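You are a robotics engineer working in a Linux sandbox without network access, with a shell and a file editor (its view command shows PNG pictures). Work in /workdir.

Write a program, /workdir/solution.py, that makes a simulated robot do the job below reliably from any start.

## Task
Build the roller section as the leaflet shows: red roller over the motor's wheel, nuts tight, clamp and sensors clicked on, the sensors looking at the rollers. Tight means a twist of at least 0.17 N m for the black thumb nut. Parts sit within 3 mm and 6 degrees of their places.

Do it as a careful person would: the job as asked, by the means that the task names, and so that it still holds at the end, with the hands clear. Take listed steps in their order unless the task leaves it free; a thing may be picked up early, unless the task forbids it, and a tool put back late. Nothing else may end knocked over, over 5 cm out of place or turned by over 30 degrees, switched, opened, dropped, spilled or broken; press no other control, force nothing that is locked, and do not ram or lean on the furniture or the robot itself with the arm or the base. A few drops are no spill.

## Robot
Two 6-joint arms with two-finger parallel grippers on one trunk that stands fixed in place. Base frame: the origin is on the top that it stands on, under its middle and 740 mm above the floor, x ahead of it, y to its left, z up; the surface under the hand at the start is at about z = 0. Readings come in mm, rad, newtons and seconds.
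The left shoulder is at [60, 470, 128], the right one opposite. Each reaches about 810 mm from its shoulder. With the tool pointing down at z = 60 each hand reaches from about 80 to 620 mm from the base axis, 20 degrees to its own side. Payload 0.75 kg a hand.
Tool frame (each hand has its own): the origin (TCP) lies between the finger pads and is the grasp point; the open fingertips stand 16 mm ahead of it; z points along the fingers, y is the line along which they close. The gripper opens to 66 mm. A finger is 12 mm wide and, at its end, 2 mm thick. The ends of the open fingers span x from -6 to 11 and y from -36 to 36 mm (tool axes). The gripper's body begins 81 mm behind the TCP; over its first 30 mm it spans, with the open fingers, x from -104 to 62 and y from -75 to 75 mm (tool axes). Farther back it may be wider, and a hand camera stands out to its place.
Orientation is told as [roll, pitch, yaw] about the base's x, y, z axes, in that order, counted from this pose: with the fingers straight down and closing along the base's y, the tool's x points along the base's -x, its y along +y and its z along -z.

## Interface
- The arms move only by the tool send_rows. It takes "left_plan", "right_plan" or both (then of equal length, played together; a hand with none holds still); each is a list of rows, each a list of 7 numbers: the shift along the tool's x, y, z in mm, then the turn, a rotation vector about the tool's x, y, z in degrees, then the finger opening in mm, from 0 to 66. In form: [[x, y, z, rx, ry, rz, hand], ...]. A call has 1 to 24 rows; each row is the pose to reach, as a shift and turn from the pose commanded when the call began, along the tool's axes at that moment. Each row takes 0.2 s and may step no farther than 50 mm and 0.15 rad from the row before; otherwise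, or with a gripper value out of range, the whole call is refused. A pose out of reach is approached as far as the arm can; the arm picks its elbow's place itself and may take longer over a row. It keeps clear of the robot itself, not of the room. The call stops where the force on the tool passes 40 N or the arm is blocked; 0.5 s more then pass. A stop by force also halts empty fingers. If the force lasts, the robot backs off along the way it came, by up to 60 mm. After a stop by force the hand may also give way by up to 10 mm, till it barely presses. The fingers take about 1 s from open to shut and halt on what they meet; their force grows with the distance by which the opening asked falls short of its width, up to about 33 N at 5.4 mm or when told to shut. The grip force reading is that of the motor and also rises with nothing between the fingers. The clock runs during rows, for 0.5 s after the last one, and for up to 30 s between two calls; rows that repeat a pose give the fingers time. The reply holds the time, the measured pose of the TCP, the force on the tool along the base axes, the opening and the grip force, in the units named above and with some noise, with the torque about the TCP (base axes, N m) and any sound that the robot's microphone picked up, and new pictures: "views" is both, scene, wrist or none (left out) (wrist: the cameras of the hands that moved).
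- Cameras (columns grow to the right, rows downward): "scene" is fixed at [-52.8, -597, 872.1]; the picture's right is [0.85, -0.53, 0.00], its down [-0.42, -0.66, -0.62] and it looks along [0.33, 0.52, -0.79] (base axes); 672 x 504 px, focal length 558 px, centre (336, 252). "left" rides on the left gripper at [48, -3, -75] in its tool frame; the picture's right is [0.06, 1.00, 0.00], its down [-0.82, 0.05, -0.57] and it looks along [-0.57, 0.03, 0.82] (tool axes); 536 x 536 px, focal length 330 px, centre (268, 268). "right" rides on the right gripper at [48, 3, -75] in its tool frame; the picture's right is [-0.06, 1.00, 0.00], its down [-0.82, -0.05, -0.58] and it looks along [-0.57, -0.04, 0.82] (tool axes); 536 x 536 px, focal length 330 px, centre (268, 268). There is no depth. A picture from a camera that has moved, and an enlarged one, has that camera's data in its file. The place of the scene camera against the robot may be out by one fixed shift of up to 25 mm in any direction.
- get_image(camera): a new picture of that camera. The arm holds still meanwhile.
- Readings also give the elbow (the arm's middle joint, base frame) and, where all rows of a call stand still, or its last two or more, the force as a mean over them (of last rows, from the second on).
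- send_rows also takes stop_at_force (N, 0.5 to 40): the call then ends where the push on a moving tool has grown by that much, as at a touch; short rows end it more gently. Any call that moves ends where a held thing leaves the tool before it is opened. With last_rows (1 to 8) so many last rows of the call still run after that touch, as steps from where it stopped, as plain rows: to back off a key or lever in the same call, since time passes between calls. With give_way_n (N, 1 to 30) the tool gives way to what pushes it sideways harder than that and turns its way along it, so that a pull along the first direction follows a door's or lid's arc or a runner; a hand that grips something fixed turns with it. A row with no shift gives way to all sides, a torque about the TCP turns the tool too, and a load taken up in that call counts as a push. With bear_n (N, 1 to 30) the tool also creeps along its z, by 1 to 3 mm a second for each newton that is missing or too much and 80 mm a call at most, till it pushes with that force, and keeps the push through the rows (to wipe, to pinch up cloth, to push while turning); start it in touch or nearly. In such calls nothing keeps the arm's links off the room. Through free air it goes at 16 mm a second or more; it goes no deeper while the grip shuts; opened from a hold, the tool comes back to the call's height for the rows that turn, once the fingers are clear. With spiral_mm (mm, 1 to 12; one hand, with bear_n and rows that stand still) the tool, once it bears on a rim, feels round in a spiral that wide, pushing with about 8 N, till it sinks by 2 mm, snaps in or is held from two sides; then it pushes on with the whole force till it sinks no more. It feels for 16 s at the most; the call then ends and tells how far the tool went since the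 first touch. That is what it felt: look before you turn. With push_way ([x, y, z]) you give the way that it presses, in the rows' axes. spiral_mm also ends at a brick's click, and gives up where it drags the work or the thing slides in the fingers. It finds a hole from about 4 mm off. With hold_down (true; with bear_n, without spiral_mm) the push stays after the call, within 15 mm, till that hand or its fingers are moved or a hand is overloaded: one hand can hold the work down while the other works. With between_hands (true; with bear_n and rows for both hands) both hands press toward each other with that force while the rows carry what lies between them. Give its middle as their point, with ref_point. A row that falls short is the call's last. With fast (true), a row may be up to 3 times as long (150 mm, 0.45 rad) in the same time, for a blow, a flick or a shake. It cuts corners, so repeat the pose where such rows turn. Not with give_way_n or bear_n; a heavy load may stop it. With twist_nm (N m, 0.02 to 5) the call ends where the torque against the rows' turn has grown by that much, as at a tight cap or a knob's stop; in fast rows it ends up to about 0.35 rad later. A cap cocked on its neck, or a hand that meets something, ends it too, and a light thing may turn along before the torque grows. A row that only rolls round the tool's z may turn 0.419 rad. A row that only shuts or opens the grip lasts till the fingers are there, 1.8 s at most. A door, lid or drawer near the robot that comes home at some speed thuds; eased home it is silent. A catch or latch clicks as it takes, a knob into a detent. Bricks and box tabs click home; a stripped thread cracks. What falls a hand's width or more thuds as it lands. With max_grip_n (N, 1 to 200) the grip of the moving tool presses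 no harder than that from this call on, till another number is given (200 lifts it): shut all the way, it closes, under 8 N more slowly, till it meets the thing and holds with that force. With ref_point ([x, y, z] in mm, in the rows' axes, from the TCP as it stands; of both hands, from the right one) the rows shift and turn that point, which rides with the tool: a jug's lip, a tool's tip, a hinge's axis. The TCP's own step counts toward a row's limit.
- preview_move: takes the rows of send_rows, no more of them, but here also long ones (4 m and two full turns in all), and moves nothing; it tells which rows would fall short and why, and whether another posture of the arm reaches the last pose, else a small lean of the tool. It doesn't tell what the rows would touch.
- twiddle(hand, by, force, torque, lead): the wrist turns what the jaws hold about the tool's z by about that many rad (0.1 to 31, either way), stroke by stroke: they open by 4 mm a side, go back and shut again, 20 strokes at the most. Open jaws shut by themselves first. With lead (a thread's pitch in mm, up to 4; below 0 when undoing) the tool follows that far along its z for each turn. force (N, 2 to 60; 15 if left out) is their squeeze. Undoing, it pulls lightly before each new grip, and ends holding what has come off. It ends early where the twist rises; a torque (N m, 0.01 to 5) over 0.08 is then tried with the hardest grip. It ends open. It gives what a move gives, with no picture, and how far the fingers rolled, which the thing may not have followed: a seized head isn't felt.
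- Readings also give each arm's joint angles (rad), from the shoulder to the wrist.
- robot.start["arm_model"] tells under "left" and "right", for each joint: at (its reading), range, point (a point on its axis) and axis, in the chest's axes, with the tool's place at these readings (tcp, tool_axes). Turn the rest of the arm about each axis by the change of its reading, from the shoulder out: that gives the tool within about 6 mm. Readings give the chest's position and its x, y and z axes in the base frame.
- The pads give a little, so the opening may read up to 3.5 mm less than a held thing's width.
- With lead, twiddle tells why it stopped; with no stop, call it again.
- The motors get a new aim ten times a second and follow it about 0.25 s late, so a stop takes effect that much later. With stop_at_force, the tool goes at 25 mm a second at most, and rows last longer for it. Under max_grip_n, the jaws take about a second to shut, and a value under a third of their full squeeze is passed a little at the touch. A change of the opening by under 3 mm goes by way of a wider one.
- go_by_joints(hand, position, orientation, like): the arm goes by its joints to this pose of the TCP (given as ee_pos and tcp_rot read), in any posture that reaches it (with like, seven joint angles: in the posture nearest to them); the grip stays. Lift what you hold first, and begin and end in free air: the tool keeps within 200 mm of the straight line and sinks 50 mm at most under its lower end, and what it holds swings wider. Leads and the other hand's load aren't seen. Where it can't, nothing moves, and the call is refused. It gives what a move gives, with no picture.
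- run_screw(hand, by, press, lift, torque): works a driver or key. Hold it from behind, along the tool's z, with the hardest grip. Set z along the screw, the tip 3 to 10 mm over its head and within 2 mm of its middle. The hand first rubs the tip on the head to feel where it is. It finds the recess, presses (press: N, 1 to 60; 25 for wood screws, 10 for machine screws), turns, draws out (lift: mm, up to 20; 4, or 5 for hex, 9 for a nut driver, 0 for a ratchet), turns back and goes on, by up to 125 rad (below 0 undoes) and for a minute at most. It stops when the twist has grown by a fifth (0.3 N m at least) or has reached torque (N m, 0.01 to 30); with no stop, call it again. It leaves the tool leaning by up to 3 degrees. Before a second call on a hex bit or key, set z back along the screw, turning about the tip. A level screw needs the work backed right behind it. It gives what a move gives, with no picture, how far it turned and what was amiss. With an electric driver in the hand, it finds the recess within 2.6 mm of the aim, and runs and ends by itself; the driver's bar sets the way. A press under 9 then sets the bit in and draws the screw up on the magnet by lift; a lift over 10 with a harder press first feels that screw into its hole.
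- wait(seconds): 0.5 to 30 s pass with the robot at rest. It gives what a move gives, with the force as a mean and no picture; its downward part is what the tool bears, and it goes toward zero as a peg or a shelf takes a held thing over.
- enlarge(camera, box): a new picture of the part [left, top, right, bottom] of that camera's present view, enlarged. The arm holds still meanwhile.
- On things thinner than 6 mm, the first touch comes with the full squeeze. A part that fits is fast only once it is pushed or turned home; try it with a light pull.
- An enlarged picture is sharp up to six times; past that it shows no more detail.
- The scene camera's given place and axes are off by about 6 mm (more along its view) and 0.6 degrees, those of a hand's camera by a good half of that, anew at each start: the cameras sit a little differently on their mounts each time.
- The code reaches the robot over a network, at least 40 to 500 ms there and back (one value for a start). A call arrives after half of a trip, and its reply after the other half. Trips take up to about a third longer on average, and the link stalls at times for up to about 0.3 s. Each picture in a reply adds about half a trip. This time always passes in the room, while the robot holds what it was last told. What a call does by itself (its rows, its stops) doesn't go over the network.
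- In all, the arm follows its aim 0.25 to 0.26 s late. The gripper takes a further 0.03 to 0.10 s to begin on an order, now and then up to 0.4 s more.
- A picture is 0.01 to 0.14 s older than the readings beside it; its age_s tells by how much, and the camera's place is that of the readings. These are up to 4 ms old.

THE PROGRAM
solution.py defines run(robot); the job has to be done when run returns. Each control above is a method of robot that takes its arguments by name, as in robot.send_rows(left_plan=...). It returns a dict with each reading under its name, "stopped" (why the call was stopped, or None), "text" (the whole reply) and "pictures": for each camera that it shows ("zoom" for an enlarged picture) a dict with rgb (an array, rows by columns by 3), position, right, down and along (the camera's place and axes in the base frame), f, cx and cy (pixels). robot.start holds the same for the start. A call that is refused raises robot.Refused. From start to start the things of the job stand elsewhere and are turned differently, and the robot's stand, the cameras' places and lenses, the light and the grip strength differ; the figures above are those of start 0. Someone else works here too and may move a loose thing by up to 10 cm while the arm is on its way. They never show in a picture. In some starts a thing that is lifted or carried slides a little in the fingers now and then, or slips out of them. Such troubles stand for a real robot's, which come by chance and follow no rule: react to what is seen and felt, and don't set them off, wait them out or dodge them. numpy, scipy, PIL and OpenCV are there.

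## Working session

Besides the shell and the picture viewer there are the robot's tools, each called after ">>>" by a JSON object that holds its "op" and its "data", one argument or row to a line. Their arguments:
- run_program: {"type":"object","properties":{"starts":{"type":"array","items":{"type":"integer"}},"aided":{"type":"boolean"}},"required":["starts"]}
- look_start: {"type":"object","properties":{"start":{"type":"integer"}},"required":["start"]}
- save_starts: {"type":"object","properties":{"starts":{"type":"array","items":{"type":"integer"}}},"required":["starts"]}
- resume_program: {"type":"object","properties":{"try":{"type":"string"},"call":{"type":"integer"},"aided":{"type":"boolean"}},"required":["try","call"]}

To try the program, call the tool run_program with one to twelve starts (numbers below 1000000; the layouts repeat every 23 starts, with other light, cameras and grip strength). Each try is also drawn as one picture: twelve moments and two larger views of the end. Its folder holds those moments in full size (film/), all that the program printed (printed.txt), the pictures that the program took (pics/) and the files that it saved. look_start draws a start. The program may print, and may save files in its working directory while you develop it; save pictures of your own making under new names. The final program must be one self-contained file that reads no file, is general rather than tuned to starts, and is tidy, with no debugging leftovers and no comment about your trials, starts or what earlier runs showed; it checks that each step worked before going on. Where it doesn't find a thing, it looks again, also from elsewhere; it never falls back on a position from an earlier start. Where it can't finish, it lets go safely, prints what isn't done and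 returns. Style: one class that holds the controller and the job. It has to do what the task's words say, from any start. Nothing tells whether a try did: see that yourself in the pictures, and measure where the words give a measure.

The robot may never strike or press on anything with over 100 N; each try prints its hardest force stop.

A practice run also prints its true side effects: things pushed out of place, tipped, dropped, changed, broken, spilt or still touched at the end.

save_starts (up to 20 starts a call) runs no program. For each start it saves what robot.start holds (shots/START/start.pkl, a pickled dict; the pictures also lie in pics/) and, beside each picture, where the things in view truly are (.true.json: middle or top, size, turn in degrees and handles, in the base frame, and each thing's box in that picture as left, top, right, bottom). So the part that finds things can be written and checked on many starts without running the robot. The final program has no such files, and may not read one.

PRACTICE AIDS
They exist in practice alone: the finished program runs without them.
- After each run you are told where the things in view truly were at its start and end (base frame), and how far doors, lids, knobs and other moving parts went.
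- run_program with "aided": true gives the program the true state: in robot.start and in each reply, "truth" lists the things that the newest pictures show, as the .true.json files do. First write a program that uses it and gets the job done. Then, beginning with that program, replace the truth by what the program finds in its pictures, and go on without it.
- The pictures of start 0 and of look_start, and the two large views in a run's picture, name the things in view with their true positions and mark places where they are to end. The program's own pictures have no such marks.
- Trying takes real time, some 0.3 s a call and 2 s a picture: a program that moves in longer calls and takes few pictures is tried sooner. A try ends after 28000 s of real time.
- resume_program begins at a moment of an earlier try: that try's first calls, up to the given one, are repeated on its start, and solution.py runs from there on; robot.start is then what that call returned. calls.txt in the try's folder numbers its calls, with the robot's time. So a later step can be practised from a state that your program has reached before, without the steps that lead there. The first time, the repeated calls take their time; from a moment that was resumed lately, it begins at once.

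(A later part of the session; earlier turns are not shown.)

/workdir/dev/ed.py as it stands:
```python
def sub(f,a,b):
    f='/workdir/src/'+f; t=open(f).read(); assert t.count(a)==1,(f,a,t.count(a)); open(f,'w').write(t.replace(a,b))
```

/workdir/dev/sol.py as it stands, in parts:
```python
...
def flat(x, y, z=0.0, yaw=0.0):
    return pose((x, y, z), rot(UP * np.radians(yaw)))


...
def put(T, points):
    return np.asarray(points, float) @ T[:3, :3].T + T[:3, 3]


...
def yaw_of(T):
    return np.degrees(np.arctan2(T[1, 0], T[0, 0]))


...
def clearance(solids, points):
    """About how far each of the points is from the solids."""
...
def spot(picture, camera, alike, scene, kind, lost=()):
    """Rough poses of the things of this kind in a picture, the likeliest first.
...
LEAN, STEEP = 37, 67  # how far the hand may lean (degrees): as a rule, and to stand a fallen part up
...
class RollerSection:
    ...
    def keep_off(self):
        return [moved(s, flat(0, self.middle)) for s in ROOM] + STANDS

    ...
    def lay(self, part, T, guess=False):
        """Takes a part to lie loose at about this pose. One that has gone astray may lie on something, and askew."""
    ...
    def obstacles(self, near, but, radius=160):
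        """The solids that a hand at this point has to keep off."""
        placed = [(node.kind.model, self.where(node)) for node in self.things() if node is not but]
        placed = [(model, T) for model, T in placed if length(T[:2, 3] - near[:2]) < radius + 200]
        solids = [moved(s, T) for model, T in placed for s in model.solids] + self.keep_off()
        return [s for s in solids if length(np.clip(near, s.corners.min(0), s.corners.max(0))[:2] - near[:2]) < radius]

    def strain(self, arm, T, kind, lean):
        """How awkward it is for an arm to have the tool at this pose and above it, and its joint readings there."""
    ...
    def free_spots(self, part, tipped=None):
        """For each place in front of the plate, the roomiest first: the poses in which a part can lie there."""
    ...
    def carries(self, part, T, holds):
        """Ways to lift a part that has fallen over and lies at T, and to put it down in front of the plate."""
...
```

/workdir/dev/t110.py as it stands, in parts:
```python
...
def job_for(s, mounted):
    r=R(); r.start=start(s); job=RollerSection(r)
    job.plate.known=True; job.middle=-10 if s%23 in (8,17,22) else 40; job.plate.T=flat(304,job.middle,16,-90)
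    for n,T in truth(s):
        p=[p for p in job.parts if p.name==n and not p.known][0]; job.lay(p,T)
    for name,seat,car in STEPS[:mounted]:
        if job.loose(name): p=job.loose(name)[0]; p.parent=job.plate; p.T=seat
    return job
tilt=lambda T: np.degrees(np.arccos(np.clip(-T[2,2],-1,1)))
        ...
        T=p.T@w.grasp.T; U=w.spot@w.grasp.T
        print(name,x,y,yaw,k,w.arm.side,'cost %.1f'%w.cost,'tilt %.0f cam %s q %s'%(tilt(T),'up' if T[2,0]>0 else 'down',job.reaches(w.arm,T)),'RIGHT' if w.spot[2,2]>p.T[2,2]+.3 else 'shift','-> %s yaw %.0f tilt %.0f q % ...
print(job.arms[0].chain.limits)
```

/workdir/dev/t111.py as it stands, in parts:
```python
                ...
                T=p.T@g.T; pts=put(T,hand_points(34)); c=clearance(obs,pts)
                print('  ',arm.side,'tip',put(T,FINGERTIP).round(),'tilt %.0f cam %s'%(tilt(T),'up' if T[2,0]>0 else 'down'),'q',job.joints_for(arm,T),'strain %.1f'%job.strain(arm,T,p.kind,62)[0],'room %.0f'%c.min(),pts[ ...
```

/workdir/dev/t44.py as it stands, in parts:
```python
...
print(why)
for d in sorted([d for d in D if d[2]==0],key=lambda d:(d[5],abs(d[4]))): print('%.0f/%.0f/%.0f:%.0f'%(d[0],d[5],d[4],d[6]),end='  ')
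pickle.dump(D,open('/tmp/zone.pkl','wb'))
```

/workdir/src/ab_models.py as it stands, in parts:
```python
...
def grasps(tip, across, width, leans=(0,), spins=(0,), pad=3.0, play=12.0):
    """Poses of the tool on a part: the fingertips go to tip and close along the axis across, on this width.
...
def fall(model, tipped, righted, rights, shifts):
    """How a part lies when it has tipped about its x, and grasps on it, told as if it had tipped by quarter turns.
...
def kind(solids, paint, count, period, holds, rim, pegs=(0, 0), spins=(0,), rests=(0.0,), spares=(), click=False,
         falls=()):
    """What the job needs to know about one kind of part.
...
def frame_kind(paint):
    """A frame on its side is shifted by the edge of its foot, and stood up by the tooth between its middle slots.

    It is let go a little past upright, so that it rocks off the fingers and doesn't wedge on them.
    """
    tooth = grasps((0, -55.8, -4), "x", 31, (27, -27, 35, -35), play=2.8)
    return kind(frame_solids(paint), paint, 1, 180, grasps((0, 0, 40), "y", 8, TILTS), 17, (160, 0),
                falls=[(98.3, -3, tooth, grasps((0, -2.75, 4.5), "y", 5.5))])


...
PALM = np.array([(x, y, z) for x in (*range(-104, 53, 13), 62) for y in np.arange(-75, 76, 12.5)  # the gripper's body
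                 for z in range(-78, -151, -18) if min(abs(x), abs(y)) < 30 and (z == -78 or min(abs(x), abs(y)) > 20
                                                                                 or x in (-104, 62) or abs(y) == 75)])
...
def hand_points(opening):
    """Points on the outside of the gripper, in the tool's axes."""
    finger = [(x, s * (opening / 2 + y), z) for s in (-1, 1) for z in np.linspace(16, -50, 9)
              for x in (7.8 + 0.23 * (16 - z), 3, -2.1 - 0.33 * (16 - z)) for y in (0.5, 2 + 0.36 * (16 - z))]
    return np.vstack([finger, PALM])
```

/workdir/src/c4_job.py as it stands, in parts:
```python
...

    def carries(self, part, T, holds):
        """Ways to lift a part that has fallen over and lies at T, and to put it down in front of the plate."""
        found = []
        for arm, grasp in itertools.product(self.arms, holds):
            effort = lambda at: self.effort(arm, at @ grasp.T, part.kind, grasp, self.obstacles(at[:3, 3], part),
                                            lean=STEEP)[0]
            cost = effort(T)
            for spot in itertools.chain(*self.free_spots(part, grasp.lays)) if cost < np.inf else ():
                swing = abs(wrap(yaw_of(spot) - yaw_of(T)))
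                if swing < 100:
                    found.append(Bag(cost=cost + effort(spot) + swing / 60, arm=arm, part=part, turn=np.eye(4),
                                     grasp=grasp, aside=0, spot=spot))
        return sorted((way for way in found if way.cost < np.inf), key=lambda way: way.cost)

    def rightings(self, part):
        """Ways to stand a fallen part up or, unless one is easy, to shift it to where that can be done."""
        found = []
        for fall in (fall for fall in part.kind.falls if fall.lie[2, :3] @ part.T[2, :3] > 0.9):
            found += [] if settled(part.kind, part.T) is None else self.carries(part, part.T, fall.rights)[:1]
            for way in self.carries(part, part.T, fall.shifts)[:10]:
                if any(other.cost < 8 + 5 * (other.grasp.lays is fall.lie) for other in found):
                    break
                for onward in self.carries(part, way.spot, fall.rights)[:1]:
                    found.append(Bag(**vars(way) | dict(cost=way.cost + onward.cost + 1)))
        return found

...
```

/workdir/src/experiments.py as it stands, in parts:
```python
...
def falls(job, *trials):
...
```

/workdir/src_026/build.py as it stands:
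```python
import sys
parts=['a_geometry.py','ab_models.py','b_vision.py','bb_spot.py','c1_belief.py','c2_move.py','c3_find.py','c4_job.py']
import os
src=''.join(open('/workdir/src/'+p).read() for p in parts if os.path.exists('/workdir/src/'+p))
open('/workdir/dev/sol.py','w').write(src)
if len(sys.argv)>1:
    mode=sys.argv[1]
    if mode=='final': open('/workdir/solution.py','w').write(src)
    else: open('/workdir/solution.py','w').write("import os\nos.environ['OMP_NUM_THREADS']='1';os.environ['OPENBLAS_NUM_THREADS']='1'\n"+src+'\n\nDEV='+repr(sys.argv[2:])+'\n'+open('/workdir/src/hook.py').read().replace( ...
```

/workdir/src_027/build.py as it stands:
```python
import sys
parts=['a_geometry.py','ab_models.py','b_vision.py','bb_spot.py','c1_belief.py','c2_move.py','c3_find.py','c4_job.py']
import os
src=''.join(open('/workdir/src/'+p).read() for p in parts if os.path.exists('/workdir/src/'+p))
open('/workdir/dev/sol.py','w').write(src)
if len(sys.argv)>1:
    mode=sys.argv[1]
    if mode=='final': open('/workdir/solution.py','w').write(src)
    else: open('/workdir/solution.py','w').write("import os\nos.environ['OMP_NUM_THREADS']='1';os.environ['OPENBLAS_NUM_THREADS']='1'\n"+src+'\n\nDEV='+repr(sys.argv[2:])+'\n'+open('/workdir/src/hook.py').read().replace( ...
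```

```bash
cd /workdir/dev; PYTHONPATH=/workdir/dev python - <<'E'
from ed import sub
sub('ab_models.py','grasps((0, -55.8, -4), "x", 31, (27, -27, 35, -35), play=2.8)','grasps((0, -55.8, -3.3), "x", 31, (25, -25, 30, -30, 35, -35), play=2.8)')
sub('ab_models.py','falls=[(98.3, -3, tooth,','falls=[(98.3, -1, tooth,')
E
cd ../src; python build.py dev falls green_frame:52:front / pink_frame:-52 / green_frame:-52 / green_frame:-40:400:-60:70:10 / pink_frame:-40:330:120:80:-10 / green_frame:52:front / pink_frame:-40:430:150:60:0 / green_frame:-40:290:0:80:0; cd ../dev; timeout 350 python t110.py 2>&1 | grep "frame\|reach" | cut -c1-60,100-200
```

```text
pink frame 462 238 -94 0 the pink frame is out of reach
pink frame 462 238 86 0 left cost 13.1 tilt 8 cam down q [ 0t -> [135.   0.] yaw 90 tilt 8 q [ 1.34  0.56  1.42  0.15  1.2  -0.29] palm 99 26.3s
pink frame 440 200 -80 0 the pink frame is out of reach
pink frame 200 100 -90 0 left cost 7.6 tilt 33 cam up q [ 1. -> [135.  30.] yaw -90 tilt 66 q [ 1.02  0.8   1.29  0.92  1.79 -2.28] palm 40 6.7s
pink frame 150 0 90 0 left cost 8.8 tilt 33 cam up q [1.06 0  60.] yaw 60 tilt 66 q [ 1.86  0.33  2.2  -1.5   1.1   2.46] palm 40 21.0s
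green frame 470 -140 -90 0 right cost 7.8 tilt 33 cam up q [GHT -> [135.   0.] yaw -90 tilt 66 q [ 1.05  0.88  1.12  0.95  1.82 -2.2 ] palm 40 2.6s
green frame 440 -140 90 0 right cost 10.2 tilt 8 cam down q hift -> [135.  30.] yaw 90 tilt 8 q [ 1.36  0.66  1.24  0.15  1.27 -0.26] palm 99 7.0s
green frame 430 -100 100 0 right cost 11.0 tilt 8 cam down qshift -> [135.  30.] yaw 90 tilt 8 q [ 1.36  0.66  1.24  0.15  1.27 -0.26] palm 99 7.0s
green frame 470 -60 -90 0 right cost 11.0 tilt 33 cam up q [GHT -> [135.   0.] yaw -90 tilt 66 q [ 1.05  0.88  1.12  0.95  1.82 -2.2 ] palm 40 4.5s
nut 400 -250 120 0 the nut is out of reach
```

```bash
cd /workdir/dev; sed -n '1,10p' t110.py > t121.py; cat >> t121.py <<'E'
for x,y,yaw in ((462,238,-94),(440,200,-80)):
    job=job_for(7,3); p=[p for p in job.parts if p.name=='pink frame'][0]; p.astray=True; f=p.kind.falls[0]; job.lay(p,flat(x,y,0,yaw)@f.lie)
    obs=job.obstacles(p.T[:3,3],p); arm=job.arms[0]
    for g in f.rights+f.shifts:
        T=p.T@g.T; pts=put(T,hand_points(g.width+g.play)); c=clearance(obs,pts)
        print(g.width,'tilt %.0f'%tilt(T),'up' if T[2,0]>0 else 'down','strain %.1f'%job.strain(arm,T,p.kind,STEEP)[0],'room %.1f'%c.min(),pts[c.argmin()].round(),'place tilt %.0f palm %.0f'%(tilt(g.lays@g.T),put(g.lays@g.T,PALM)[:,2].min()), len(job.carries(p,p.T,[g])))
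E
timeout 200 python t121.py
```

```text
Traceback (most recent call last):
  File "/workdir/dev/t121.py", line 16, in <module>
    print(g.width,'tilt %.0f'%tilt(T),'up' if T[2,0]>0 else 'down','strain %.1f'%job.strain(arm,T,p.kind,STEEP)[0],'room %.1f'%c.min(),pts[c.argmin()].round(),'place tilt %.0f palm %.0f'%(tilt(g.lays@g.T),put(g.lays@g.T,PALM)[:,2].min()), len(job.carries(p,p.T,[g])))
                              ^^^^
NameError: name 'tilt' is not defined
```

```bash
cd /workdir/dev; sed -i '1a tilt=lambda T: np.degrees(np.arccos(np.clip(-T[2,2],-1,1)))' t121.py; timeout 200 python t121.py
```

```text
31 tilt 33 down strain 2.1 room -3.3 [398. 260.   7.] place tilt 66 palm -3 0
31 tilt 38 down strain 2.6 room -3.6 [398. 260.   6.] place tilt 61 palm 8 0
31 tilt 43 down strain 3.1 room -3.8 [398. 260.   6.] place tilt 56 palm 20 0
31 tilt 33 up strain 2.2 room -4.2 [397. 260.   6.] place tilt 66 palm 40 0
31 tilt 38 up strain 2.2 room -4.5 [397. 260.   5.] place tilt 61 palm 50 0
31 tilt 43 up strain inf room -4.6 [397. 260.   5.] place tilt 56 palm 60 0
5.5 tilt 8 down strain 0.6 room 34.1 [432. 252.  46.] place tilt 8 palm 99 13
5.5 tilt 8 down strain 1.3 room 34.1 [431. 228.  46.] place tilt 8 palm 99 4
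31 tilt 33 down strain 2.3 room -5.7 [378. 207.  10.] place tilt 66 palm -3 0
31 tilt 38 down strain 2.7 room -5.7 [378. 207.  10.] place tilt 61 palm 8 0
31 tilt 43 down strain 3.0 room -5.8 [377. 207.  10.] place tilt 56 palm 20 0
31 tilt 33 up strain 2.0 room -5.7 [378. 207.  10.] place tilt 66 palm 40 0
31 tilt 38 up strain 2.2 room -5.8 [364. 204.  10.] place tilt 61 palm 50 0
31 tilt 43 up strain inf room -6.0 [364. 204.   9.] place tilt 56 palm 60 0
5.5 tilt 8 down strain 0.5 room 13.9 [355. 156.  99.] place tilt 8 palm 99 13
5.5 tilt 8 down strain 1.6 room 13.9 [354. 162.  99.] place tilt 8 palm 99 4
```

```bash
cd /workdir/dev; PYTHONPATH=/workdir/dev python - <<'E'
from ed import sub
sub('c4_job.py','''            for way in self.carries(part, part.T, fall.shifts)[:10]:
                if any(other.cost < 8 + 5 * (other.grasp.lays is fall.lie) for other in found):
''','''            for way in self.carries(part, part.T, fall.shifts):
                if len(found) > 2 or any(other.cost < 9 + 4 * (other.grasp.lays is fall.lie) for other in found):
''')
E
cd ../src; python build.py dev falls green_frame:52:front / pink_frame:-52 / green_frame:-52 / green_frame:-40:400:-60:70:10 / pink_frame:-40:330:120:80:-10 / green_frame:52:front / pink_frame:-40:430:150:60:0 / green_frame:-40:290:0:80:0; cd ../dev; timeout 450 python t110.py 2>&1 | sed 's/ q \[[^]]*\]//g' | cut -c1-150
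```

```text
pink frame 462 238 -94 0 the pink frame is out of reach
pink frame 462 238 86 0 left cost 13.1 tilt 8 cam down shift -> [135.   0.] yaw 90 tilt 8 palm 99 16.0s
pink frame 440 200 -80 0 the pink frame is out of reach
pink frame 200 100 -90 0 left cost 7.6 tilt 33 cam up RIGHT -> [135.  30.] yaw -90 tilt 66 palm 40 7.4s
pink frame 150 0 90 0 left cost 8.8 tilt 33 cam up RIGHT -> [135.  60.] yaw 60 tilt 66 palm 40 7.6s
green frame 470 -140 -90 0 right cost 7.8 tilt 33 cam up RIGHT -> [135.   0.] yaw -90 tilt 66 palm 40 2.3s
green frame 440 -140 90 0 right cost 10.2 tilt 8 cam down shift -> [135.  30.] yaw 90 tilt 8 palm 99 6.8s
green frame 430 -100 100 0 right cost 11.0 tilt 8 cam down shift -> [135.  30.] yaw 90 tilt 8 palm 99 6.7s
green frame 470 -60 -90 0 right cost 11.0 tilt 33 cam up RIGHT -> [135.   0.] yaw -90 tilt 66 palm 40 4.6s
nut 400 -250 0 0 right cost 6.8 tilt 35 cam up RIGHT -> [195.  60.] yaw 90 tilt 45 palm 32 2.0s
nut 400 -250 0 1 right cost 6.7 tilt 35 cam up RIGHT -> [195.  60.] yaw 90 tilt 45 palm 34 1.9s
nut 400 -250 60 0 right cost 5.6 tilt 35 cam up RIGHT -> [195.  60.] yaw 90 tilt 45 palm 32 2.4s
nut 400 -250 60 1 right cost 5.5 tilt 35 cam up RIGHT -> [195.  60.] yaw 90 tilt 45 palm 34 2.3s
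nut 400 -250 120 0 right cost 8.2 tilt 0 cam down shift -> [135.  30.] yaw 150 tilt 0 palm 99 5.6s
nut 400 -250 120 1 right cost 8.0 tilt 0 cam down shift -> [135.  30.] yaw 150 tilt 0 palm 96 5.1s
nut 400 -250 180 0 right cost 5.5 tilt 35 cam up RIGHT -> [165.  60.] yaw 180 tilt 45 palm 32 1.7s
nut 400 -250 180 1 right cost 6.2 tilt 35 cam up RIGHT -> [165.  60.] yaw 180 tilt 45 palm 34 1.8s
nut 400 -250 240 0 right cost 6.3 tilt 35 cam up RIGHT -> [135.  60.] yaw -150 tilt 45 palm 32 2.9s
nut 400 -250 240 1 right cost 6.3 tilt 35 cam up RIGHT -> [135.  60.] yaw -150 tilt 45 palm 34 3.0s
nut 400 -250 300 0 right cost 7.0 tilt 0 cam down shift -> [195.   0.] yaw -60 tilt 0 palm 99 3.2s
nut 400 -250 300 1 right cost 8.7 tilt 0 cam down shift -> [135. -60.] yaw -60 tilt 0 palm 96 2.4s
nut 180 0 30 0 right cost 8.0 tilt 0 cam down shift -> [135. -30.] yaw 30 tilt 0 palm 99 3.2s
nut 430 100 30 0 left cost 8.1 tilt 0 cam down shift -> [135. -30.] yaw 30 tilt 0 palm 99 2.0s
[[-3.05  3.05]
 [-1.82  1.22]
 [ 0.03  3.11]
 [-3.05  3.05]
 [-1.83  2.2 ]
 [-3.05  3.05]]
```

```bash
cd /workdir/dev; sed -n '1,11p' t121.py > t122.py; cat >> t122.py <<'E'
job=job_for(7,3); p=[p for p in job.parts if p.name=='pink frame'][0]; p.astray=True; f=p.kind.falls[0]; job.lay(p,flat(462,238,0,-94)@f.lie)
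for w in job.carries(p,p.T,f.shifts):
    obs=job.obstacles(w.spot[:3,3],p); out=[]
    for arm in job.arms:
        for g in f.rights[2:5]:
            T=w.spot@g.T; out.append('%.0f/%.0f'%(job.strain(arm,T,p.kind,STEEP)[0],clearance(obs,put(T,hand_points(g.width+g.play))).min()))
    print(w.spot[:2,3].round(),round(yaw_of(w.spot)),'%.1f'%w.cost,out)
print([(s[0][:2,3].round().tolist(),[round(yaw_of(T)) for T in s]) for s in job.free_spots(p,f.lie) if s])
print([(b.corners.min(0).round(),b.corners.max(0).round()) for b in job.keep_off()])
E
timeout 200 python t122.py
```

```text
[195.  60.] -90 1.1 ['inf/-0', 'inf/-13', 'inf/-12', 'inf/-0', 'inf/-13', 'inf/-12']
[195.   0.] -90 1.1 ['inf/-13', 'inf/-22', 'inf/-20', 'inf/-13', 'inf/-22', 'inf/-20']
[195.  30.] -90 1.1 ['inf/-13', 'inf/-22', 'inf/-20', 'inf/-13', 'inf/-22', 'inf/-20']
[165.  60.] -90 1.1 ['inf/-25', 'inf/-25', 'inf/-25', 'inf/-25', 'inf/-25', 'inf/-25']
[165.   0.] -90 1.2 ['inf/-28', 'inf/-28', 'inf/-28', 'inf/-28', 'inf/-28', 'inf/-28']
[165.  30.] -90 1.2 ['inf/-24', 'inf/-25', 'inf/-25', 'inf/-24', 'inf/-25', 'inf/-25']
[135.  60.] -90 1.9 ['inf/-27', 'inf/-25', 'inf/-27', 'inf/-27', 'inf/-25', 'inf/-27']
[135. -60.] -120 2.3 ['inf/-27', 'inf/-24', 'inf/-27', 'inf/-27', 'inf/-24', 'inf/-27']
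[135.  60.] -60 2.4 ['inf/-27', 'inf/-24', 'inf/-27', 'inf/-27', 'inf/-24', 'inf/-27']
[135. -60.] -120 4.2 ['inf/-27', 'inf/-24', 'inf/-27', 'inf/-27', 'inf/-24', 'inf/-27']
[135.  60.] -60 4.5 ['inf/-27', 'inf/-24', 'inf/-27', 'inf/-27', 'inf/-24', 'inf/-27']
[135.  30.] -60 5.0 ['inf/-25', 'inf/-26', 'inf/-25', 'inf/-25', 'inf/-26', 'inf/-25']
[135.   0.] -90 5.6 ['inf/-29', 'inf/-26', 'inf/-29', 'inf/-29', 'inf/-26', 'inf/-29']
[135.  30.] -90 5.7 ['inf/-25', 'inf/-24', 'inf/-25', 'inf/-25', 'inf/-24', 'inf/-25']
[135. -30.] -120 6.6 ['inf/-25', 'inf/-26', 'inf/-25', 'inf/-25', 'inf/-26', 'inf/-25']
[135. -30.] -120 6.8 ['inf/-25', 'inf/-26', 'inf/-25', 'inf/-25', 'inf/-26', 'inf/-25']
[135.  30.] -60 8.8 ['inf/-25', 'inf/-26', 'inf/-25', 'inf/-25', 'inf/-26', 'inf/-25']
[([135.0, 60.0], [-90, -60, 90]), ([135.0, -60.0], [-120]), ([135.0, 30.0], [-90, -60, 90]), ([135.0, -30.0], [-120]), ([135.0, 0.0], [-90, 90]), ([165.0, 0.0], [-90, 90]), ([165.0, 30.0], [-90, 90]), ([165.0, 60.0], [-90, 90]), ([195.0, 0.0], [-90]), ([195.0, 30.0], [-90]), ([195.0, 60.0], [-90])]
[(array([ 733., -860.,    0.]), array([900., 940., 900.])), (array([ 673., -860.,  135.]), array([900., 200., 900.])), (array([-200.,  625.,    0.]), array([900., 940., 900.])), (array([ 505., -175.,    0.]), array([700., 255., 270.])), (array([-49., -49.,   0.]), array([49., 49., 45.])), (array([-31., -31.,   0.]), array([ 31.,  31., 900.])), (array([ -47., -577.,    0.]), array([ 167., -363.,   50.])), (array([  -6., -536.,    0.]), array([ 126., -404.,  150.])), (array([-47., 363.,   0.]), array([167., 577.,  50.])), (array([ -6., 404.,   0.]), array([126., 536., 150.]))]
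```

```bash
cd /workdir/dev; PYTHONPATH=/workdir/dev python - <<'E'
from ed import sub
sub('c4_job.py','def carries(self, part, T, holds):','def carries(self, part, T, holds, widest=100):')
sub('c4_job.py','if swing < 100:','if swing <= widest:')
sub('c4_job.py','self.carries(part, part.T, fall.shifts):','self.carries(part, part.T, fall.shifts, 180):')
E
cd ../src; sed -n '/    def travel/,/    def park/p' c2_move.py | head -40; python build.py dev falls green_frame:52:front / pink_frame:-52 / green_frame:-52 / green_frame:-40:400:-60:70:10 / pink_frame:-40:330:120:80:-10 / green_frame:52:front / pink_frame:-40:430:150:60:0 / green_frame:-40:290:0:80:0; cd ../dev; timeout 450 python t110.py 2>&1 | sed 's/ q \[[^]]*\]//g' | cut -c1-150 | grep "frame\|reach"
```

```text
    def travel(self, arm, goal):
        """Takes an arm to the goal, with the other one out of its way."""
        for other in self.arms:
            if other is not arm:
                self.park(other)
        self.move(arm, *self.route(arm, goal))

    def park(self, arm):
pink frame 462 238 -94 0 left cost 13.6 tilt 8 cam down shift -> [135.   0.] yaw 90 tilt 8 palm 99 13.7s
pink frame 462 238 86 0 left cost 13.1 tilt 8 cam down shift -> [135.   0.] yaw 90 tilt 8 palm 99 12.6s
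pink frame 440 200 -80 0 left cost 14.1 tilt 8 cam down shift -> [135.   0.] yaw 90 tilt 8 palm 99 13.9s
pink frame 200 100 -90 0 left cost 7.6 tilt 33 cam up RIGHT -> [135.  30.] yaw -90 tilt 66 palm 40 5.5s
pink frame 150 0 90 0 left cost 8.8 tilt 33 cam up RIGHT -> [135.  60.] yaw 60 tilt 66 palm 40 6.0s
green frame 470 -140 -90 0 right cost 7.8 tilt 33 cam up RIGHT -> [135.   0.] yaw -90 tilt 66 palm 40 2.3s
green frame 440 -140 90 0 right cost 10.2 tilt 8 cam down shift -> [135.  30.] yaw 90 tilt 8 palm 99 6.8s
green frame 430 -100 100 0 right cost 11.0 tilt 8 cam down shift -> [135.  30.] yaw 90 tilt 8 palm 99 6.7s
green frame 470 -60 -90 0 right cost 11.0 tilt 33 cam up RIGHT -> [135.   0.] yaw -90 tilt 66 palm 40 10.5s
```

```bash
cd /workdir/src; sed -n '/    def route/,/    def travel/p' c2_move.py | head -32
```

```text
    def route(self, arm, goal):
        """Poses that lead up as far as needed, across and down to the goal, wide of the back wall and the foot."""
        way = [self.where(arm.tool), goal]
        if length(way[0][:2, 3] - goal[:2, 3]) > 80:
            for T in way[:]:
                out = (T[:3, 3] - arm.foot) * (1, 1, 0)
                if T[0, 3] > 500 or length(out) < 190:
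                    way.insert(-1, pose((440 - T[0, 3], 0, 0) if T[0, 3] > 500 else unit(out) * 215 - out) @ T)
        needs = [self.headroom(arm, A, B) for A, B in zip(way, way[1:])]
        lifts = [max(0, max(needs[max(0, k - 1):k + 1]) - T[2, 3]) for k, T in enumerate(way)]
        high = [raised(T, lift) for T, lift in zip(way, lifts)]
        return high[int(lifts[0] < 3):len(high) - int(lifts[-1] < 3)] + [goal]

    def travel(self, arm, goal):
```

>>> {"op": "run_program", "data": {
  "starts": [0,1,2,3,4,5,6,7]
}}

```text
start 0: the program ran to its end; ended at 411 s after 179 calls; force stops 1, the hardest at 42 N; side effects: none; picture: runs/031_start0/film.png
truly, at the start (base frame, mm): gear motor middle [176.0, -264.0, 20.0], turned -73.0 degrees; pink side frame middle [488.0, 209.0, 35.0], turned -88.0 degrees; green side frame middle [471.0, -161.0, 35.0], turned -92.0 degrees; red drive roller middle [329.0, 386.0, 15.0], turned -105.0 degrees; steel roller middle [246.0, 461.0, 15.0], turned -105.0 degrees; steel roller middle [233.0, 413.0, 15.0], turned -105.0 degrees; steel roller middle [219.0, 365.0, 15.0], turned -105.0 degrees; steel roller middle [342.0, 434.0, 15.0], turned -105.0 degrees; steel roller middle [316.0, 338.0, 15.0], turned -105.0 degrees; guide rail middle [276.0, 269.0, 6.0], turned -8.0 degrees; end stop middle [497.0, 509.0, 9.0], turned -93.0 degrees; guide rail middle [320.0, -181.0, 6.0], turned -7.0 degrees; end stop middle [503.0, -376.0, 9.0], turned -95.0 degrees; motor clamp middle [208.0, -378.0, 18.0], turned -110.0 degrees; black thumb nut middle [417.0, -237.0, 8.0], turned 81.0 degrees; black thumb nut middle [401.0, -285.0, 8.0], turned 60.0 degrees
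truly, at the end (base frame, mm): gear motor middle [176.0, -264.0, 20.0], turned -73.0 degrees; pink side frame middle [488.0, 209.0, 35.0], turned -88.0 degrees; green side frame middle [130.0, 61.0, 35.0], turned -61.0 degrees; red drive roller middle [329.0, 386.0, 15.0], turned -105.0 degrees; steel roller middle [246.0, 461.0, 15.0], turned -105.0 degrees; steel roller middle [233.0, 413.0, 15.0], turned -105.0 degrees; steel roller middle [219.0, 365.0, 15.0], turned -105.0 degrees; steel roller middle [342.0, 434.0, 15.0], turned -105.0 degrees; steel roller middle [316.0, 338.0, 15.0], turned -105.0 degrees; guide rail middle [276.0, 269.0, 6.0], turned -8.0 degrees; end stop middle [497.0, 509.0, 9.0], turned -93.0 degrees; guide rail middle [320.0, -181.0, 6.0], turned -7.0 degrees; end stop middle [503.0, -376.0, 9.0], turned -95.0 degrees; motor clamp middle [208.0, -378.0, 18.0], turned -110.0 degrees; black thumb nut middle [417.0, -237.0, 8.0], turned 81.0 degrees; black thumb nut middle [401.0, -285.0, 8.0], turned 60.0 degrees
[2 the right arm didn't get the]
Trying again, as the right arm didn't get there: stopped in row 3 (right hand): the force on the tool passed its limit at 42 N (the readings are from after the stop); the commanded pose is now the measured one.
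[2 the green frame has slid too]
Trying again, as the green frame has slid too far in the fingers.
[2 the green frame has slid too]
green_frame:52:front FAILED the green frame has slid too far in the fingers;

start 1: the program ran to its end; ended at 326 s after 132 calls; force stops 0; side effects: none; picture: runs/031_start1/film.png
truly, at the start (base frame, mm): gear motor middle [148.0, -254.0, 20.0], turned -118.0 degrees; pink side frame middle [476.0, 222.0, 35.0], turned -91.0 degrees; green side frame middle [470.0, -182.0, 35.0], turned -89.0 degrees; red drive roller middle [325.0, 456.0, 15.0], turned -76.0 degrees; steel roller middle [216.0, 481.0, 15.0], turned -76.0 degrees; steel roller middle [228.0, 432.0, 15.0], turned -76.0 degrees; steel roller middle [240.0, 384.0, 15.0], turned -76.0 degrees; steel roller middle [314.0, 504.0, 15.0], turned -76.0 degrees; steel roller middle [337.0, 407.0, 15.0], turned -76.0 degrees; guide rail middle [247.0, 266.0, 6.0], turned -9.0 degrees; end stop middle [616.0, 410.0, 9.0], turned -98.0 degrees; guide rail middle [334.0, -221.0, 6.0], turned 4.0 degrees; end stop middle [614.0, -299.0, 9.0], turned -81.0 degrees; motor clamp middle [331.0, -437.0, 18.0], turned -124.0 degrees; black thumb nut middle [408.0, -278.0, 8.0], turned 118.0 degrees; black thumb nut middle [343.0, -372.0, 8.0], turned 67.0 degrees
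truly, at the end (base frame, mm): gear motor middle [148.0, -254.0, 20.0], turned -118.0 degrees; pink side frame middle [132.0, 57.0, 35.0], turned 60.0 degrees; green side frame middle [470.0, -182.0, 35.0], turned -89.0 degrees; red drive roller middle [325.0, 456.0, 15.0], turned -76.0 degrees; steel roller middle [216.0, 481.0, 15.0], turned -76.0 degrees; steel roller middle [228.0, 432.0, 15.0], turned -76.0 degrees; steel roller middle [240.0, 384.0, 15.0], turned -76.0 degrees; steel roller middle [314.0, 504.0, 15.0], turned -76.0 degrees; steel roller middle [337.0, 407.0, 15.0], turned -76.0 degrees; guide rail middle [247.0, 266.0, 6.0], turned -9.0 degrees; end stop middle [616.0, 410.0, 9.0], turned -98.0 degrees; guide rail middle [334.0, -221.0, 6.0], turned 4.0 degrees; end stop middle [614.0, -299.0, 9.0], turned -81.0 degrees; motor clamp middle [331.0, -437.0, 18.0], turned -124.0 degrees; black thumb nut middle [408.0, -278.0, 8.0], turned 118.0 degrees; black thumb nut middle [343.0, -372.0, 8.0], turned 67.0 degrees
[3 the left arm didn't get ther]
Trying again, as the left arm didn't get there: out of reach.
[3 the left arm didn't get ther]
Trying again, as the left arm didn't get there: out of reach.
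[3 the left arm didn't get ther]
pink_frame:-52 FAILED the left arm didn't get there: out of reach;

start 2: the program ran to its end; ended at 366 s after 162 calls; force stops 0; side effects: none; picture: runs/031_start2/film.png
truly, at the start (base frame, mm): gear motor middle [128.0, -186.0, 20.0], turned -103.0 degrees; pink side frame middle [489.0, 214.0, 35.0], turned -91.0 degrees; green side frame middle [481.0, -171.0, 35.0], turned -94.0 degrees; red drive roller middle [350.0, 447.0, 15.0], turned -77.0 degrees; steel roller middle [242.0, 473.0, 15.0], turned -77.0 degrees; steel roller middle [253.0, 424.0, 15.0], turned -77.0 degrees; steel roller middle [264.0, 375.0, 15.0], turned -77.0 degrees; steel roller middle [339.0, 496.0, 15.0], turned -77.0 degrees; steel roller middle [362.0, 398.0, 15.0], turned -77.0 degrees; guide rail middle [298.0, 267.0, 6.0], turned -2.0 degrees; guide rail middle [309.0, -184.0, 6.0], turned 0.0 degrees; end stop middle [420.0, -426.0, 9.0], turned -88.0 degrees; black thumb nut middle [424.0, -223.0, 8.0], turned 67.0 degrees; black thumb nut middle [315.0, -338.0, 8.0], turned 68.0 degrees; black thumb nut middle [216.0, -267.0, 8.0], turned 113.0 degrees; end sensor middle [265.0, -246.0, 14.0], turned -93.0 degrees
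truly, at the end (base frame, mm): gear motor middle [128.0, -186.0, 20.0], turned -103.0 degrees; pink side frame middle [489.0, 214.0, 35.0], turned -91.0 degrees; green side frame middle [339.0, 41.0, 51.0], turned 90.0 degrees; red drive roller middle [350.0, 447.0, 15.0], turned -77.0 degrees; steel roller middle [242.0, 473.0, 15.0], turned -77.0 degrees; steel roller middle [253.0, 424.0, 15.0], turned -77.0 degrees; steel roller middle [264.0, 375.0, 15.0], turned -77.0 degrees; steel roller middle [339.0, 496.0, 15.0], turned -77.0 degrees; steel roller middle [362.0, 398.0, 15.0], turned -77.0 degrees; guide rail middle [298.0, 267.0, 6.0], turned -2.0 degrees; end stop middle [512.0, 433.0, 9.0], turned -69.0 degrees; guide rail middle [309.0, -184.0, 6.0], turned 0.0 degrees; end stop middle [420.0, -426.0, 9.0], turned -88.0 degrees; motor clamp middle [308.0, -410.0, 18.0], turned -106.0 degrees; black thumb nut middle [423.0, -225.0, 8.0], turned 66.0 degrees; black thumb nut middle [427.0, -278.0, 8.0], turned 65.0 degrees
green_frame:-52 ok;

start 3: the program ran to its end; ended at 232 s after 95 calls; force stops 0; side effects: none; picture: runs/031_start3/film.png
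truly, at the start (base frame, mm): gear motor middle [153.0, -186.0, 20.0], turned -72.0 degrees; pink side frame middle [472.0, 263.0, 35.0], turned -92.0 degrees; green side frame middle [474.0, -126.0, 35.0], turned -93.0 degrees; red drive roller middle [355.0, 437.0, 15.0], turned -62.0 degrees; steel roller middle [243.0, 435.0, 15.0], turned -62.0 degrees; steel roller middle [266.0, 391.0, 15.0], turned -62.0 degrees; steel roller middle [290.0, 346.0, 15.0], turned -62.0 degrees; steel roller middle [332.0, 481.0, 15.0], turned -62.0 degrees; steel roller middle [378.0, 393.0, 15.0], turned -62.0 degrees; guide rail middle [302.0, 283.0, 6.0], turned -1.0 degrees; end stop middle [589.0, 463.0, 9.0], turned -74.0 degrees; guide rail middle [321.0, -194.0, 6.0], turned -1.0 degrees; end stop middle [521.0, -343.0, 9.0], turned -118.0 degrees; black thumb nut middle [392.0, -243.0, 8.0], turned 106.0 degrees; black thumb nut middle [445.0, -342.0, 8.0], turned 80.0 degrees; black thumb nut middle [423.0, -421.0, 8.0], turned 110.0 degrees
truly, at the end (base frame, mm): gear motor middle [153.0, -186.0, 20.0], turned -72.0 degrees; pink side frame middle [472.0, 263.0, 35.0], turned -92.0 degrees; green side frame middle [447.0, -74.0, 14.0], turned -93.0 degrees; red drive roller middle [355.0, 437.0, 15.0], turned -62.0 degrees; steel roller middle [243.0, 435.0, 15.0], turned -62.0 degrees; steel roller middle [266.0, 391.0, 15.0], turned -62.0 degrees; steel roller middle [290.0, 346.0, 15.0], turned -62.0 degrees; steel roller middle [332.0, 481.0, 15.0], turned -62.0 degrees; steel roller middle [378.0, 393.0, 15.0], turned -62.0 degrees; guide rail middle [302.0, 283.0, 6.0], turned -1.0 degrees; end stop middle [589.0, 463.0, 9.0], turned -74.0 degrees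; guide rail middle [321.0, -194.0, 6.0], turned -1.0 degrees; end stop middle [521.0, -343.0, 9.0], turned -118.0 degrees; motor clamp middle [230.0, -403.0, 18.0], turned -121.0 degrees; black thumb nut middle [380.0, -244.0, 8.0], turned 105.0 degrees; black thumb nut middle [445.0, -342.0, 8.0], turned 80.0 degrees
[2 the green frame is out of re]
Trying again, as the green frame is out of reach.
[2 the green frame is out of re]
Trying again, as the green frame is out of reach.
[2 the green frame is out of re]
green_frame:-40:400:-60:70:10 FAILED the green frame is out of reach;

start 4: the program ran to its end; ended at 956 s after 328 calls; force stops 0; side effects: none; picture: runs/031_start4/film.png
truly, at the start (base frame, mm): gear motor middle [152.0, -233.0, 20.0], turned -73.0 degrees; pink side frame middle [484.0, 265.0, 35.0], turned -93.0 degrees; green side frame middle [483.0, -147.0, 35.0], turned -93.0 degrees; red drive roller middle [348.0, 426.0, 15.0], turned -84.0 degrees; steel roller middle [243.0, 465.0, 15.0], turned -84.0 degrees; steel roller middle [248.0, 415.0, 15.0], turned -84.0 degrees; steel roller middle [254.0, 366.0, 15.0], turned -84.0 degrees; steel roller middle [342.0, 476.0, 15.0], turned -84.0 degrees; steel roller middle [353.0, 377.0, 15.0], turned -84.0 degrees; guide rail middle [301.0, 267.0, 6.0], turned 8.0 degrees; end stop middle [480.0, 520.0, 9.0], turned -70.0 degrees; guide rail middle [304.0, -226.0, 6.0], turned -3.0 degrees; end stop middle [593.0, -294.0, 9.0], turned -100.0 degrees; motor clamp middle [301.0, -420.0, 18.0], turned -62.0 degrees; black thumb nut middle [345.0, -175.0, 8.0], turned 92.0 degrees; black thumb nut middle [301.0, -354.0, 8.0], turned 86.0 degrees
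truly, at the end (base frame, mm): gear motor middle [152.0, -233.0, 20.0], turned -73.0 degrees; pink side frame middle [337.0, 124.0, 45.0], turned -103.0 degrees; green side frame middle [483.0, -147.0, 35.0], turned -93.0 degrees; red drive roller middle [348.0, 426.0, 15.0], turned -84.0 degrees; steel roller middle [243.0, 465.0, 15.0], turned -84.0 degrees; steel roller middle [248.0, 415.0, 15.0], turned -84.0 degrees; steel roller middle [254.0, 366.0, 15.0], turned -84.0 degrees; steel roller middle [342.0, 476.0, 15.0], turned -84.0 degrees; steel roller middle [353.0, 377.0, 15.0], turned -84.0 degrees; guide rail middle [301.0, 267.0, 6.0], turned 8.0 degrees; end stop middle [480.0, 520.0, 9.0], turned -70.0 degrees; guide rail middle [304.0, -226.0, 6.0], turned -3.0 degrees; end stop middle [593.0, -294.0, 9.0], turned -100.0 degrees; motor clamp middle [301.0, -420.0, 18.0], turned -62.0 degrees; black thumb nut middle [301.0, -354.0, 8.0], turned 86.0 degrees; black thumb nut middle [392.0, -375.0, 8.0], turned 63.0 degrees
[3 the pink frame isn't gripped]
Trying again, as the pink frame isn't gripped as it should be.
[3 the pink frame isn't gripped]
Trying again, as the pink frame isn't gripped as it should be.
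[3 no pink frame is found]
pink_frame:-40:330:120:80:-10 FAILED no pink frame is found;

start 5: the program ran to its end; ended at 282 s after 110 calls; force stops 0; side effects: none; picture: runs/031_start5/film.png
truly, at the start (base frame, mm): gear motor middle [137.0, -203.0, 20.0], turned -86.0 degrees; pink side frame middle [473.0, 214.0, 35.0], turned -87.0 degrees; green side frame middle [476.0, -171.0, 35.0], turned -92.0 degrees; red drive roller middle [337.0, 407.0, 15.0], turned -78.0 degrees; steel roller middle [229.0, 435.0, 15.0], turned -78.0 degrees; steel roller middle [240.0, 386.0, 15.0], turned -78.0 degrees; steel roller middle [250.0, 337.0, 15.0], turned -78.0 degrees; steel roller middle [327.0, 456.0, 15.0], turned -78.0 degrees; steel roller middle [348.0, 358.0, 15.0], turned -78.0 degrees; guide rail middle [330.0, 266.0, 6.0], turned 4.0 degrees; end stop middle [505.0, 490.0, 9.0], turned -56.0 degrees; guide rail middle [303.0, -205.0, 6.0], turned -12.0 degrees; end stop middle [466.0, -407.0, 9.0], turned -93.0 degrees; black thumb nut middle [328.0, -312.0, 8.0], turned 77.0 degrees; black thumb nut middle [389.0, -282.0, 8.0], turned 81.0 degrees; black thumb nut middle [389.0, -333.0, 8.0], turned 103.0 degrees
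truly, at the end (base frame, mm): gear motor middle [122.0, -210.0, 20.0], turned -75.0 degrees; pink side frame middle [473.0, 214.0, 35.0], turned -87.0 degrees; green side frame middle [134.0, 57.0, 35.0], turned -121.0 degrees; red drive roller middle [337.0, 407.0, 15.0], turned -78.0 degrees; steel roller middle [229.0, 435.0, 15.0], turned -78.0 degrees; steel roller middle [240.0, 386.0, 15.0], turned -78.0 degrees; steel roller middle [250.0, 337.0, 15.0], turned -78.0 degrees; steel roller middle [327.0, 456.0, 15.0], turned -78.0 degrees; steel roller middle [348.0, 358.0, 15.0], turned -78.0 degrees; guide rail middle [330.0, 266.0, 6.0], turned 4.0 degrees; end stop middle [505.0, 490.0, 9.0], turned -56.0 degrees; guide rail middle [303.0, -205.0, 6.0], turned -12.0 degrees; end stop middle [466.0, -407.0, 9.0], turned -93.0 degrees; motor clamp middle [280.0, -412.0, 18.0], turned -119.0 degrees; black thumb nut middle [328.0, -312.0, 8.0], turned 77.0 degrees; black thumb nut middle [389.0, -282.0, 8.0], turned 81.0 degrees
[2 the left arm didn't get ther]
Trying again, as the left arm didn't get there: out of reach.
[2 the left arm didn't get ther]
Trying again, as the left arm didn't get there: out of reach.
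[2 the left arm didn't get ther]
green_frame:52:front FAILED the left arm didn't get there: out of reach;

start 6: the program ran to its end; ended at 506 s after 210 calls; force stops 3, the hardest at 42 N; side effects: none; picture: runs/031_start6/film.png
truly, at the start (base frame, mm): gear motor middle [175.0, -300.0, 20.0], turned -103.0 degrees; pink side frame middle [474.0, 238.0, 35.0], turned -91.0 degrees; green side frame middle [467.0, -139.0, 35.0], turned -90.0 degrees; red drive roller middle [337.0, 399.0, 15.0], turned -114.0 degrees; steel roller middle [266.0, 485.0, 15.0], turned -114.0 degrees; steel roller middle [246.0, 440.0, 15.0], turned -114.0 degrees; steel roller middle [225.0, 394.0, 15.0], turned -114.0 degrees; steel roller middle [357.0, 445.0, 15.0], turned -114.0 degrees; steel roller middle [317.0, 353.0, 15.0], turned -114.0 degrees; guide rail middle [302.0, 263.0, 6.0], turned 1.0 degrees; end stop middle [577.0, 377.0, 9.0], turned -54.0 degrees; guide rail middle [308.0, -220.0, 6.0], turned 5.0 degrees; end stop middle [613.0, -352.0, 9.0], turned -124.0 degrees; motor clamp middle [267.0, -412.0, 18.0], turned -94.0 degrees; black thumb nut middle [422.0, -285.0, 8.0], turned 90.0 degrees; black thumb nut middle [522.0, -263.0, 8.0], turned 83.0 degrees
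truly, at the end (base frame, mm): gear motor middle [175.0, -300.0, 20.0], turned -103.0 degrees; pink side frame middle [174.0, -27.0, 8.0], turned 90.0 degrees; green side frame middle [467.0, -139.0, 35.0], turned -90.0 degrees; red drive roller middle [337.0, 399.0, 15.0], turned -114.0 degrees; steel roller middle [266.0, 485.0, 15.0], turned -114.0 degrees; steel roller middle [246.0, 440.0, 15.0], turned -114.0 degrees; steel roller middle [225.0, 394.0, 15.0], turned -114.0 degrees; steel roller middle [357.0, 445.0, 15.0], turned -114.0 degrees; steel roller middle [317.0, 353.0, 15.0], turned -114.0 degrees; guide rail middle [267.0, 264.0, 6.0], turned 1.0 degrees; end stop middle [577.0, 377.0, 9.0], turned -54.0 degrees; guide rail middle [308.0, -220.0, 6.0], turned 5.0 degrees; end stop middle [613.0, -352.0, 9.0], turned -124.0 degrees; motor clamp middle [267.0, -412.0, 18.0], turned -94.0 degrees; black thumb nut middle [422.0, -285.0, 8.0], turned 90.0 degrees; black thumb nut middle [522.0, -263.0, 8.0], turned 83.0 degrees
[3 the right arm didn't get the]
Trying again, as the right arm didn't get there: stopped in row 3 (right hand): the force on the tool passed its limit at 41 N (the readings are from after the stop); the commanded pose is now the measured one.
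[3 the left arm didn't get ther]
Trying again, as the left arm didn't get there: stopped in row 3 (left hand): the force on the tool passed its limit at 42 N (the readings are from after the stop); the commanded pose is now the measured one.
[3 the right arm didn't get the]
pink_frame:-40:430:150:60:0 FAILED the right arm didn't get there: stopped in row 4 (right hand): the force on the tool passed its limit at 40 N (the readings are from after the stop); the commanded pose is now the measured one;

start 7: the program ran to its end; ended at 752 s after 264 calls; force stops 0; side effects: none; picture: runs/031_start7/film.png
truly, at the start (base frame, mm): gear motor middle [210.0, -302.0, 20.0], turned -95.0 degrees; pink side frame middle [473.0, 236.0, 35.0], turned -92.0 degrees; green side frame middle [472.0, -143.0, 35.0], turned -88.0 degrees; red drive roller middle [369.0, 386.0, 15.0], turned -112.0 degrees; steel roller middle [295.0, 470.0, 15.0], turned -112.0 degrees; steel roller middle [276.0, 424.0, 15.0], turned -112.0 degrees; steel roller middle [257.0, 377.0, 15.0], turned -112.0 degrees; steel roller middle [388.0, 432.0, 15.0], turned -112.0 degrees; steel roller middle [350.0, 339.0, 15.0], turned -112.0 degrees; guide rail middle [297.0, 270.0, 6.0], turned -6.0 degrees; end stop middle [530.0, 495.0, 9.0], turned -127.0 degrees; guide rail middle [235.0, -206.0, 6.0], turned -2.0 degrees; end stop middle [460.0, -414.0, 9.0], turned -50.0 degrees; motor clamp middle [261.0, -424.0, 18.0], turned -84.0 degrees; black thumb nut middle [418.0, -246.0, 8.0], turned 103.0 degrees; black thumb nut middle [414.0, -327.0, 8.0], turned 79.0 degrees
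truly, at the end (base frame, mm): gear motor middle [210.0, -302.0, 20.0], turned -95.0 degrees; pink side frame middle [473.0, 236.0, 35.0], turned -92.0 degrees; green side frame middle [309.0, 9.0, 29.0], turned -82.0 degrees; red drive roller middle [369.0, 386.0, 15.0], turned -112.0 degrees; steel roller middle [295.0, 470.0, 15.0], turned -112.0 degrees; steel roller middle [276.0, 424.0, 15.0], turned -112.0 degrees; steel roller middle [257.0, 377.0, 15.0], turned -112.0 degrees; steel roller middle [388.0, 432.0, 15.0], turned -112.0 degrees; steel roller middle [350.0, 339.0, 15.0], turned -112.0 degrees; guide rail middle [297.0, 270.0, 6.0], turned -6.0 degrees; end stop middle [530.0, 495.0, 9.0], turned -127.0 degrees; guide rail middle [235.0, -206.0, 6.0], turned -2.0 degrees; end stop middle [460.0, -414.0, 9.0], turned -50.0 degrees; motor clamp middle [261.0, -424.0, 18.0], turned -84.0 degrees; black thumb nut middle [418.0, -246.0, 8.0], turned 103.0 degrees; black thumb nut middle [414.0, -327.0, 8.0], turned 79.0 degrees
[2 no green frame is found]
Trying again, as no green frame is found.
[2 no green frame is found]
Trying again, as no green frame is found.
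[2 no green frame is found]
green_frame:-40:290:0:80:0 FAILED no green frame is found;
```

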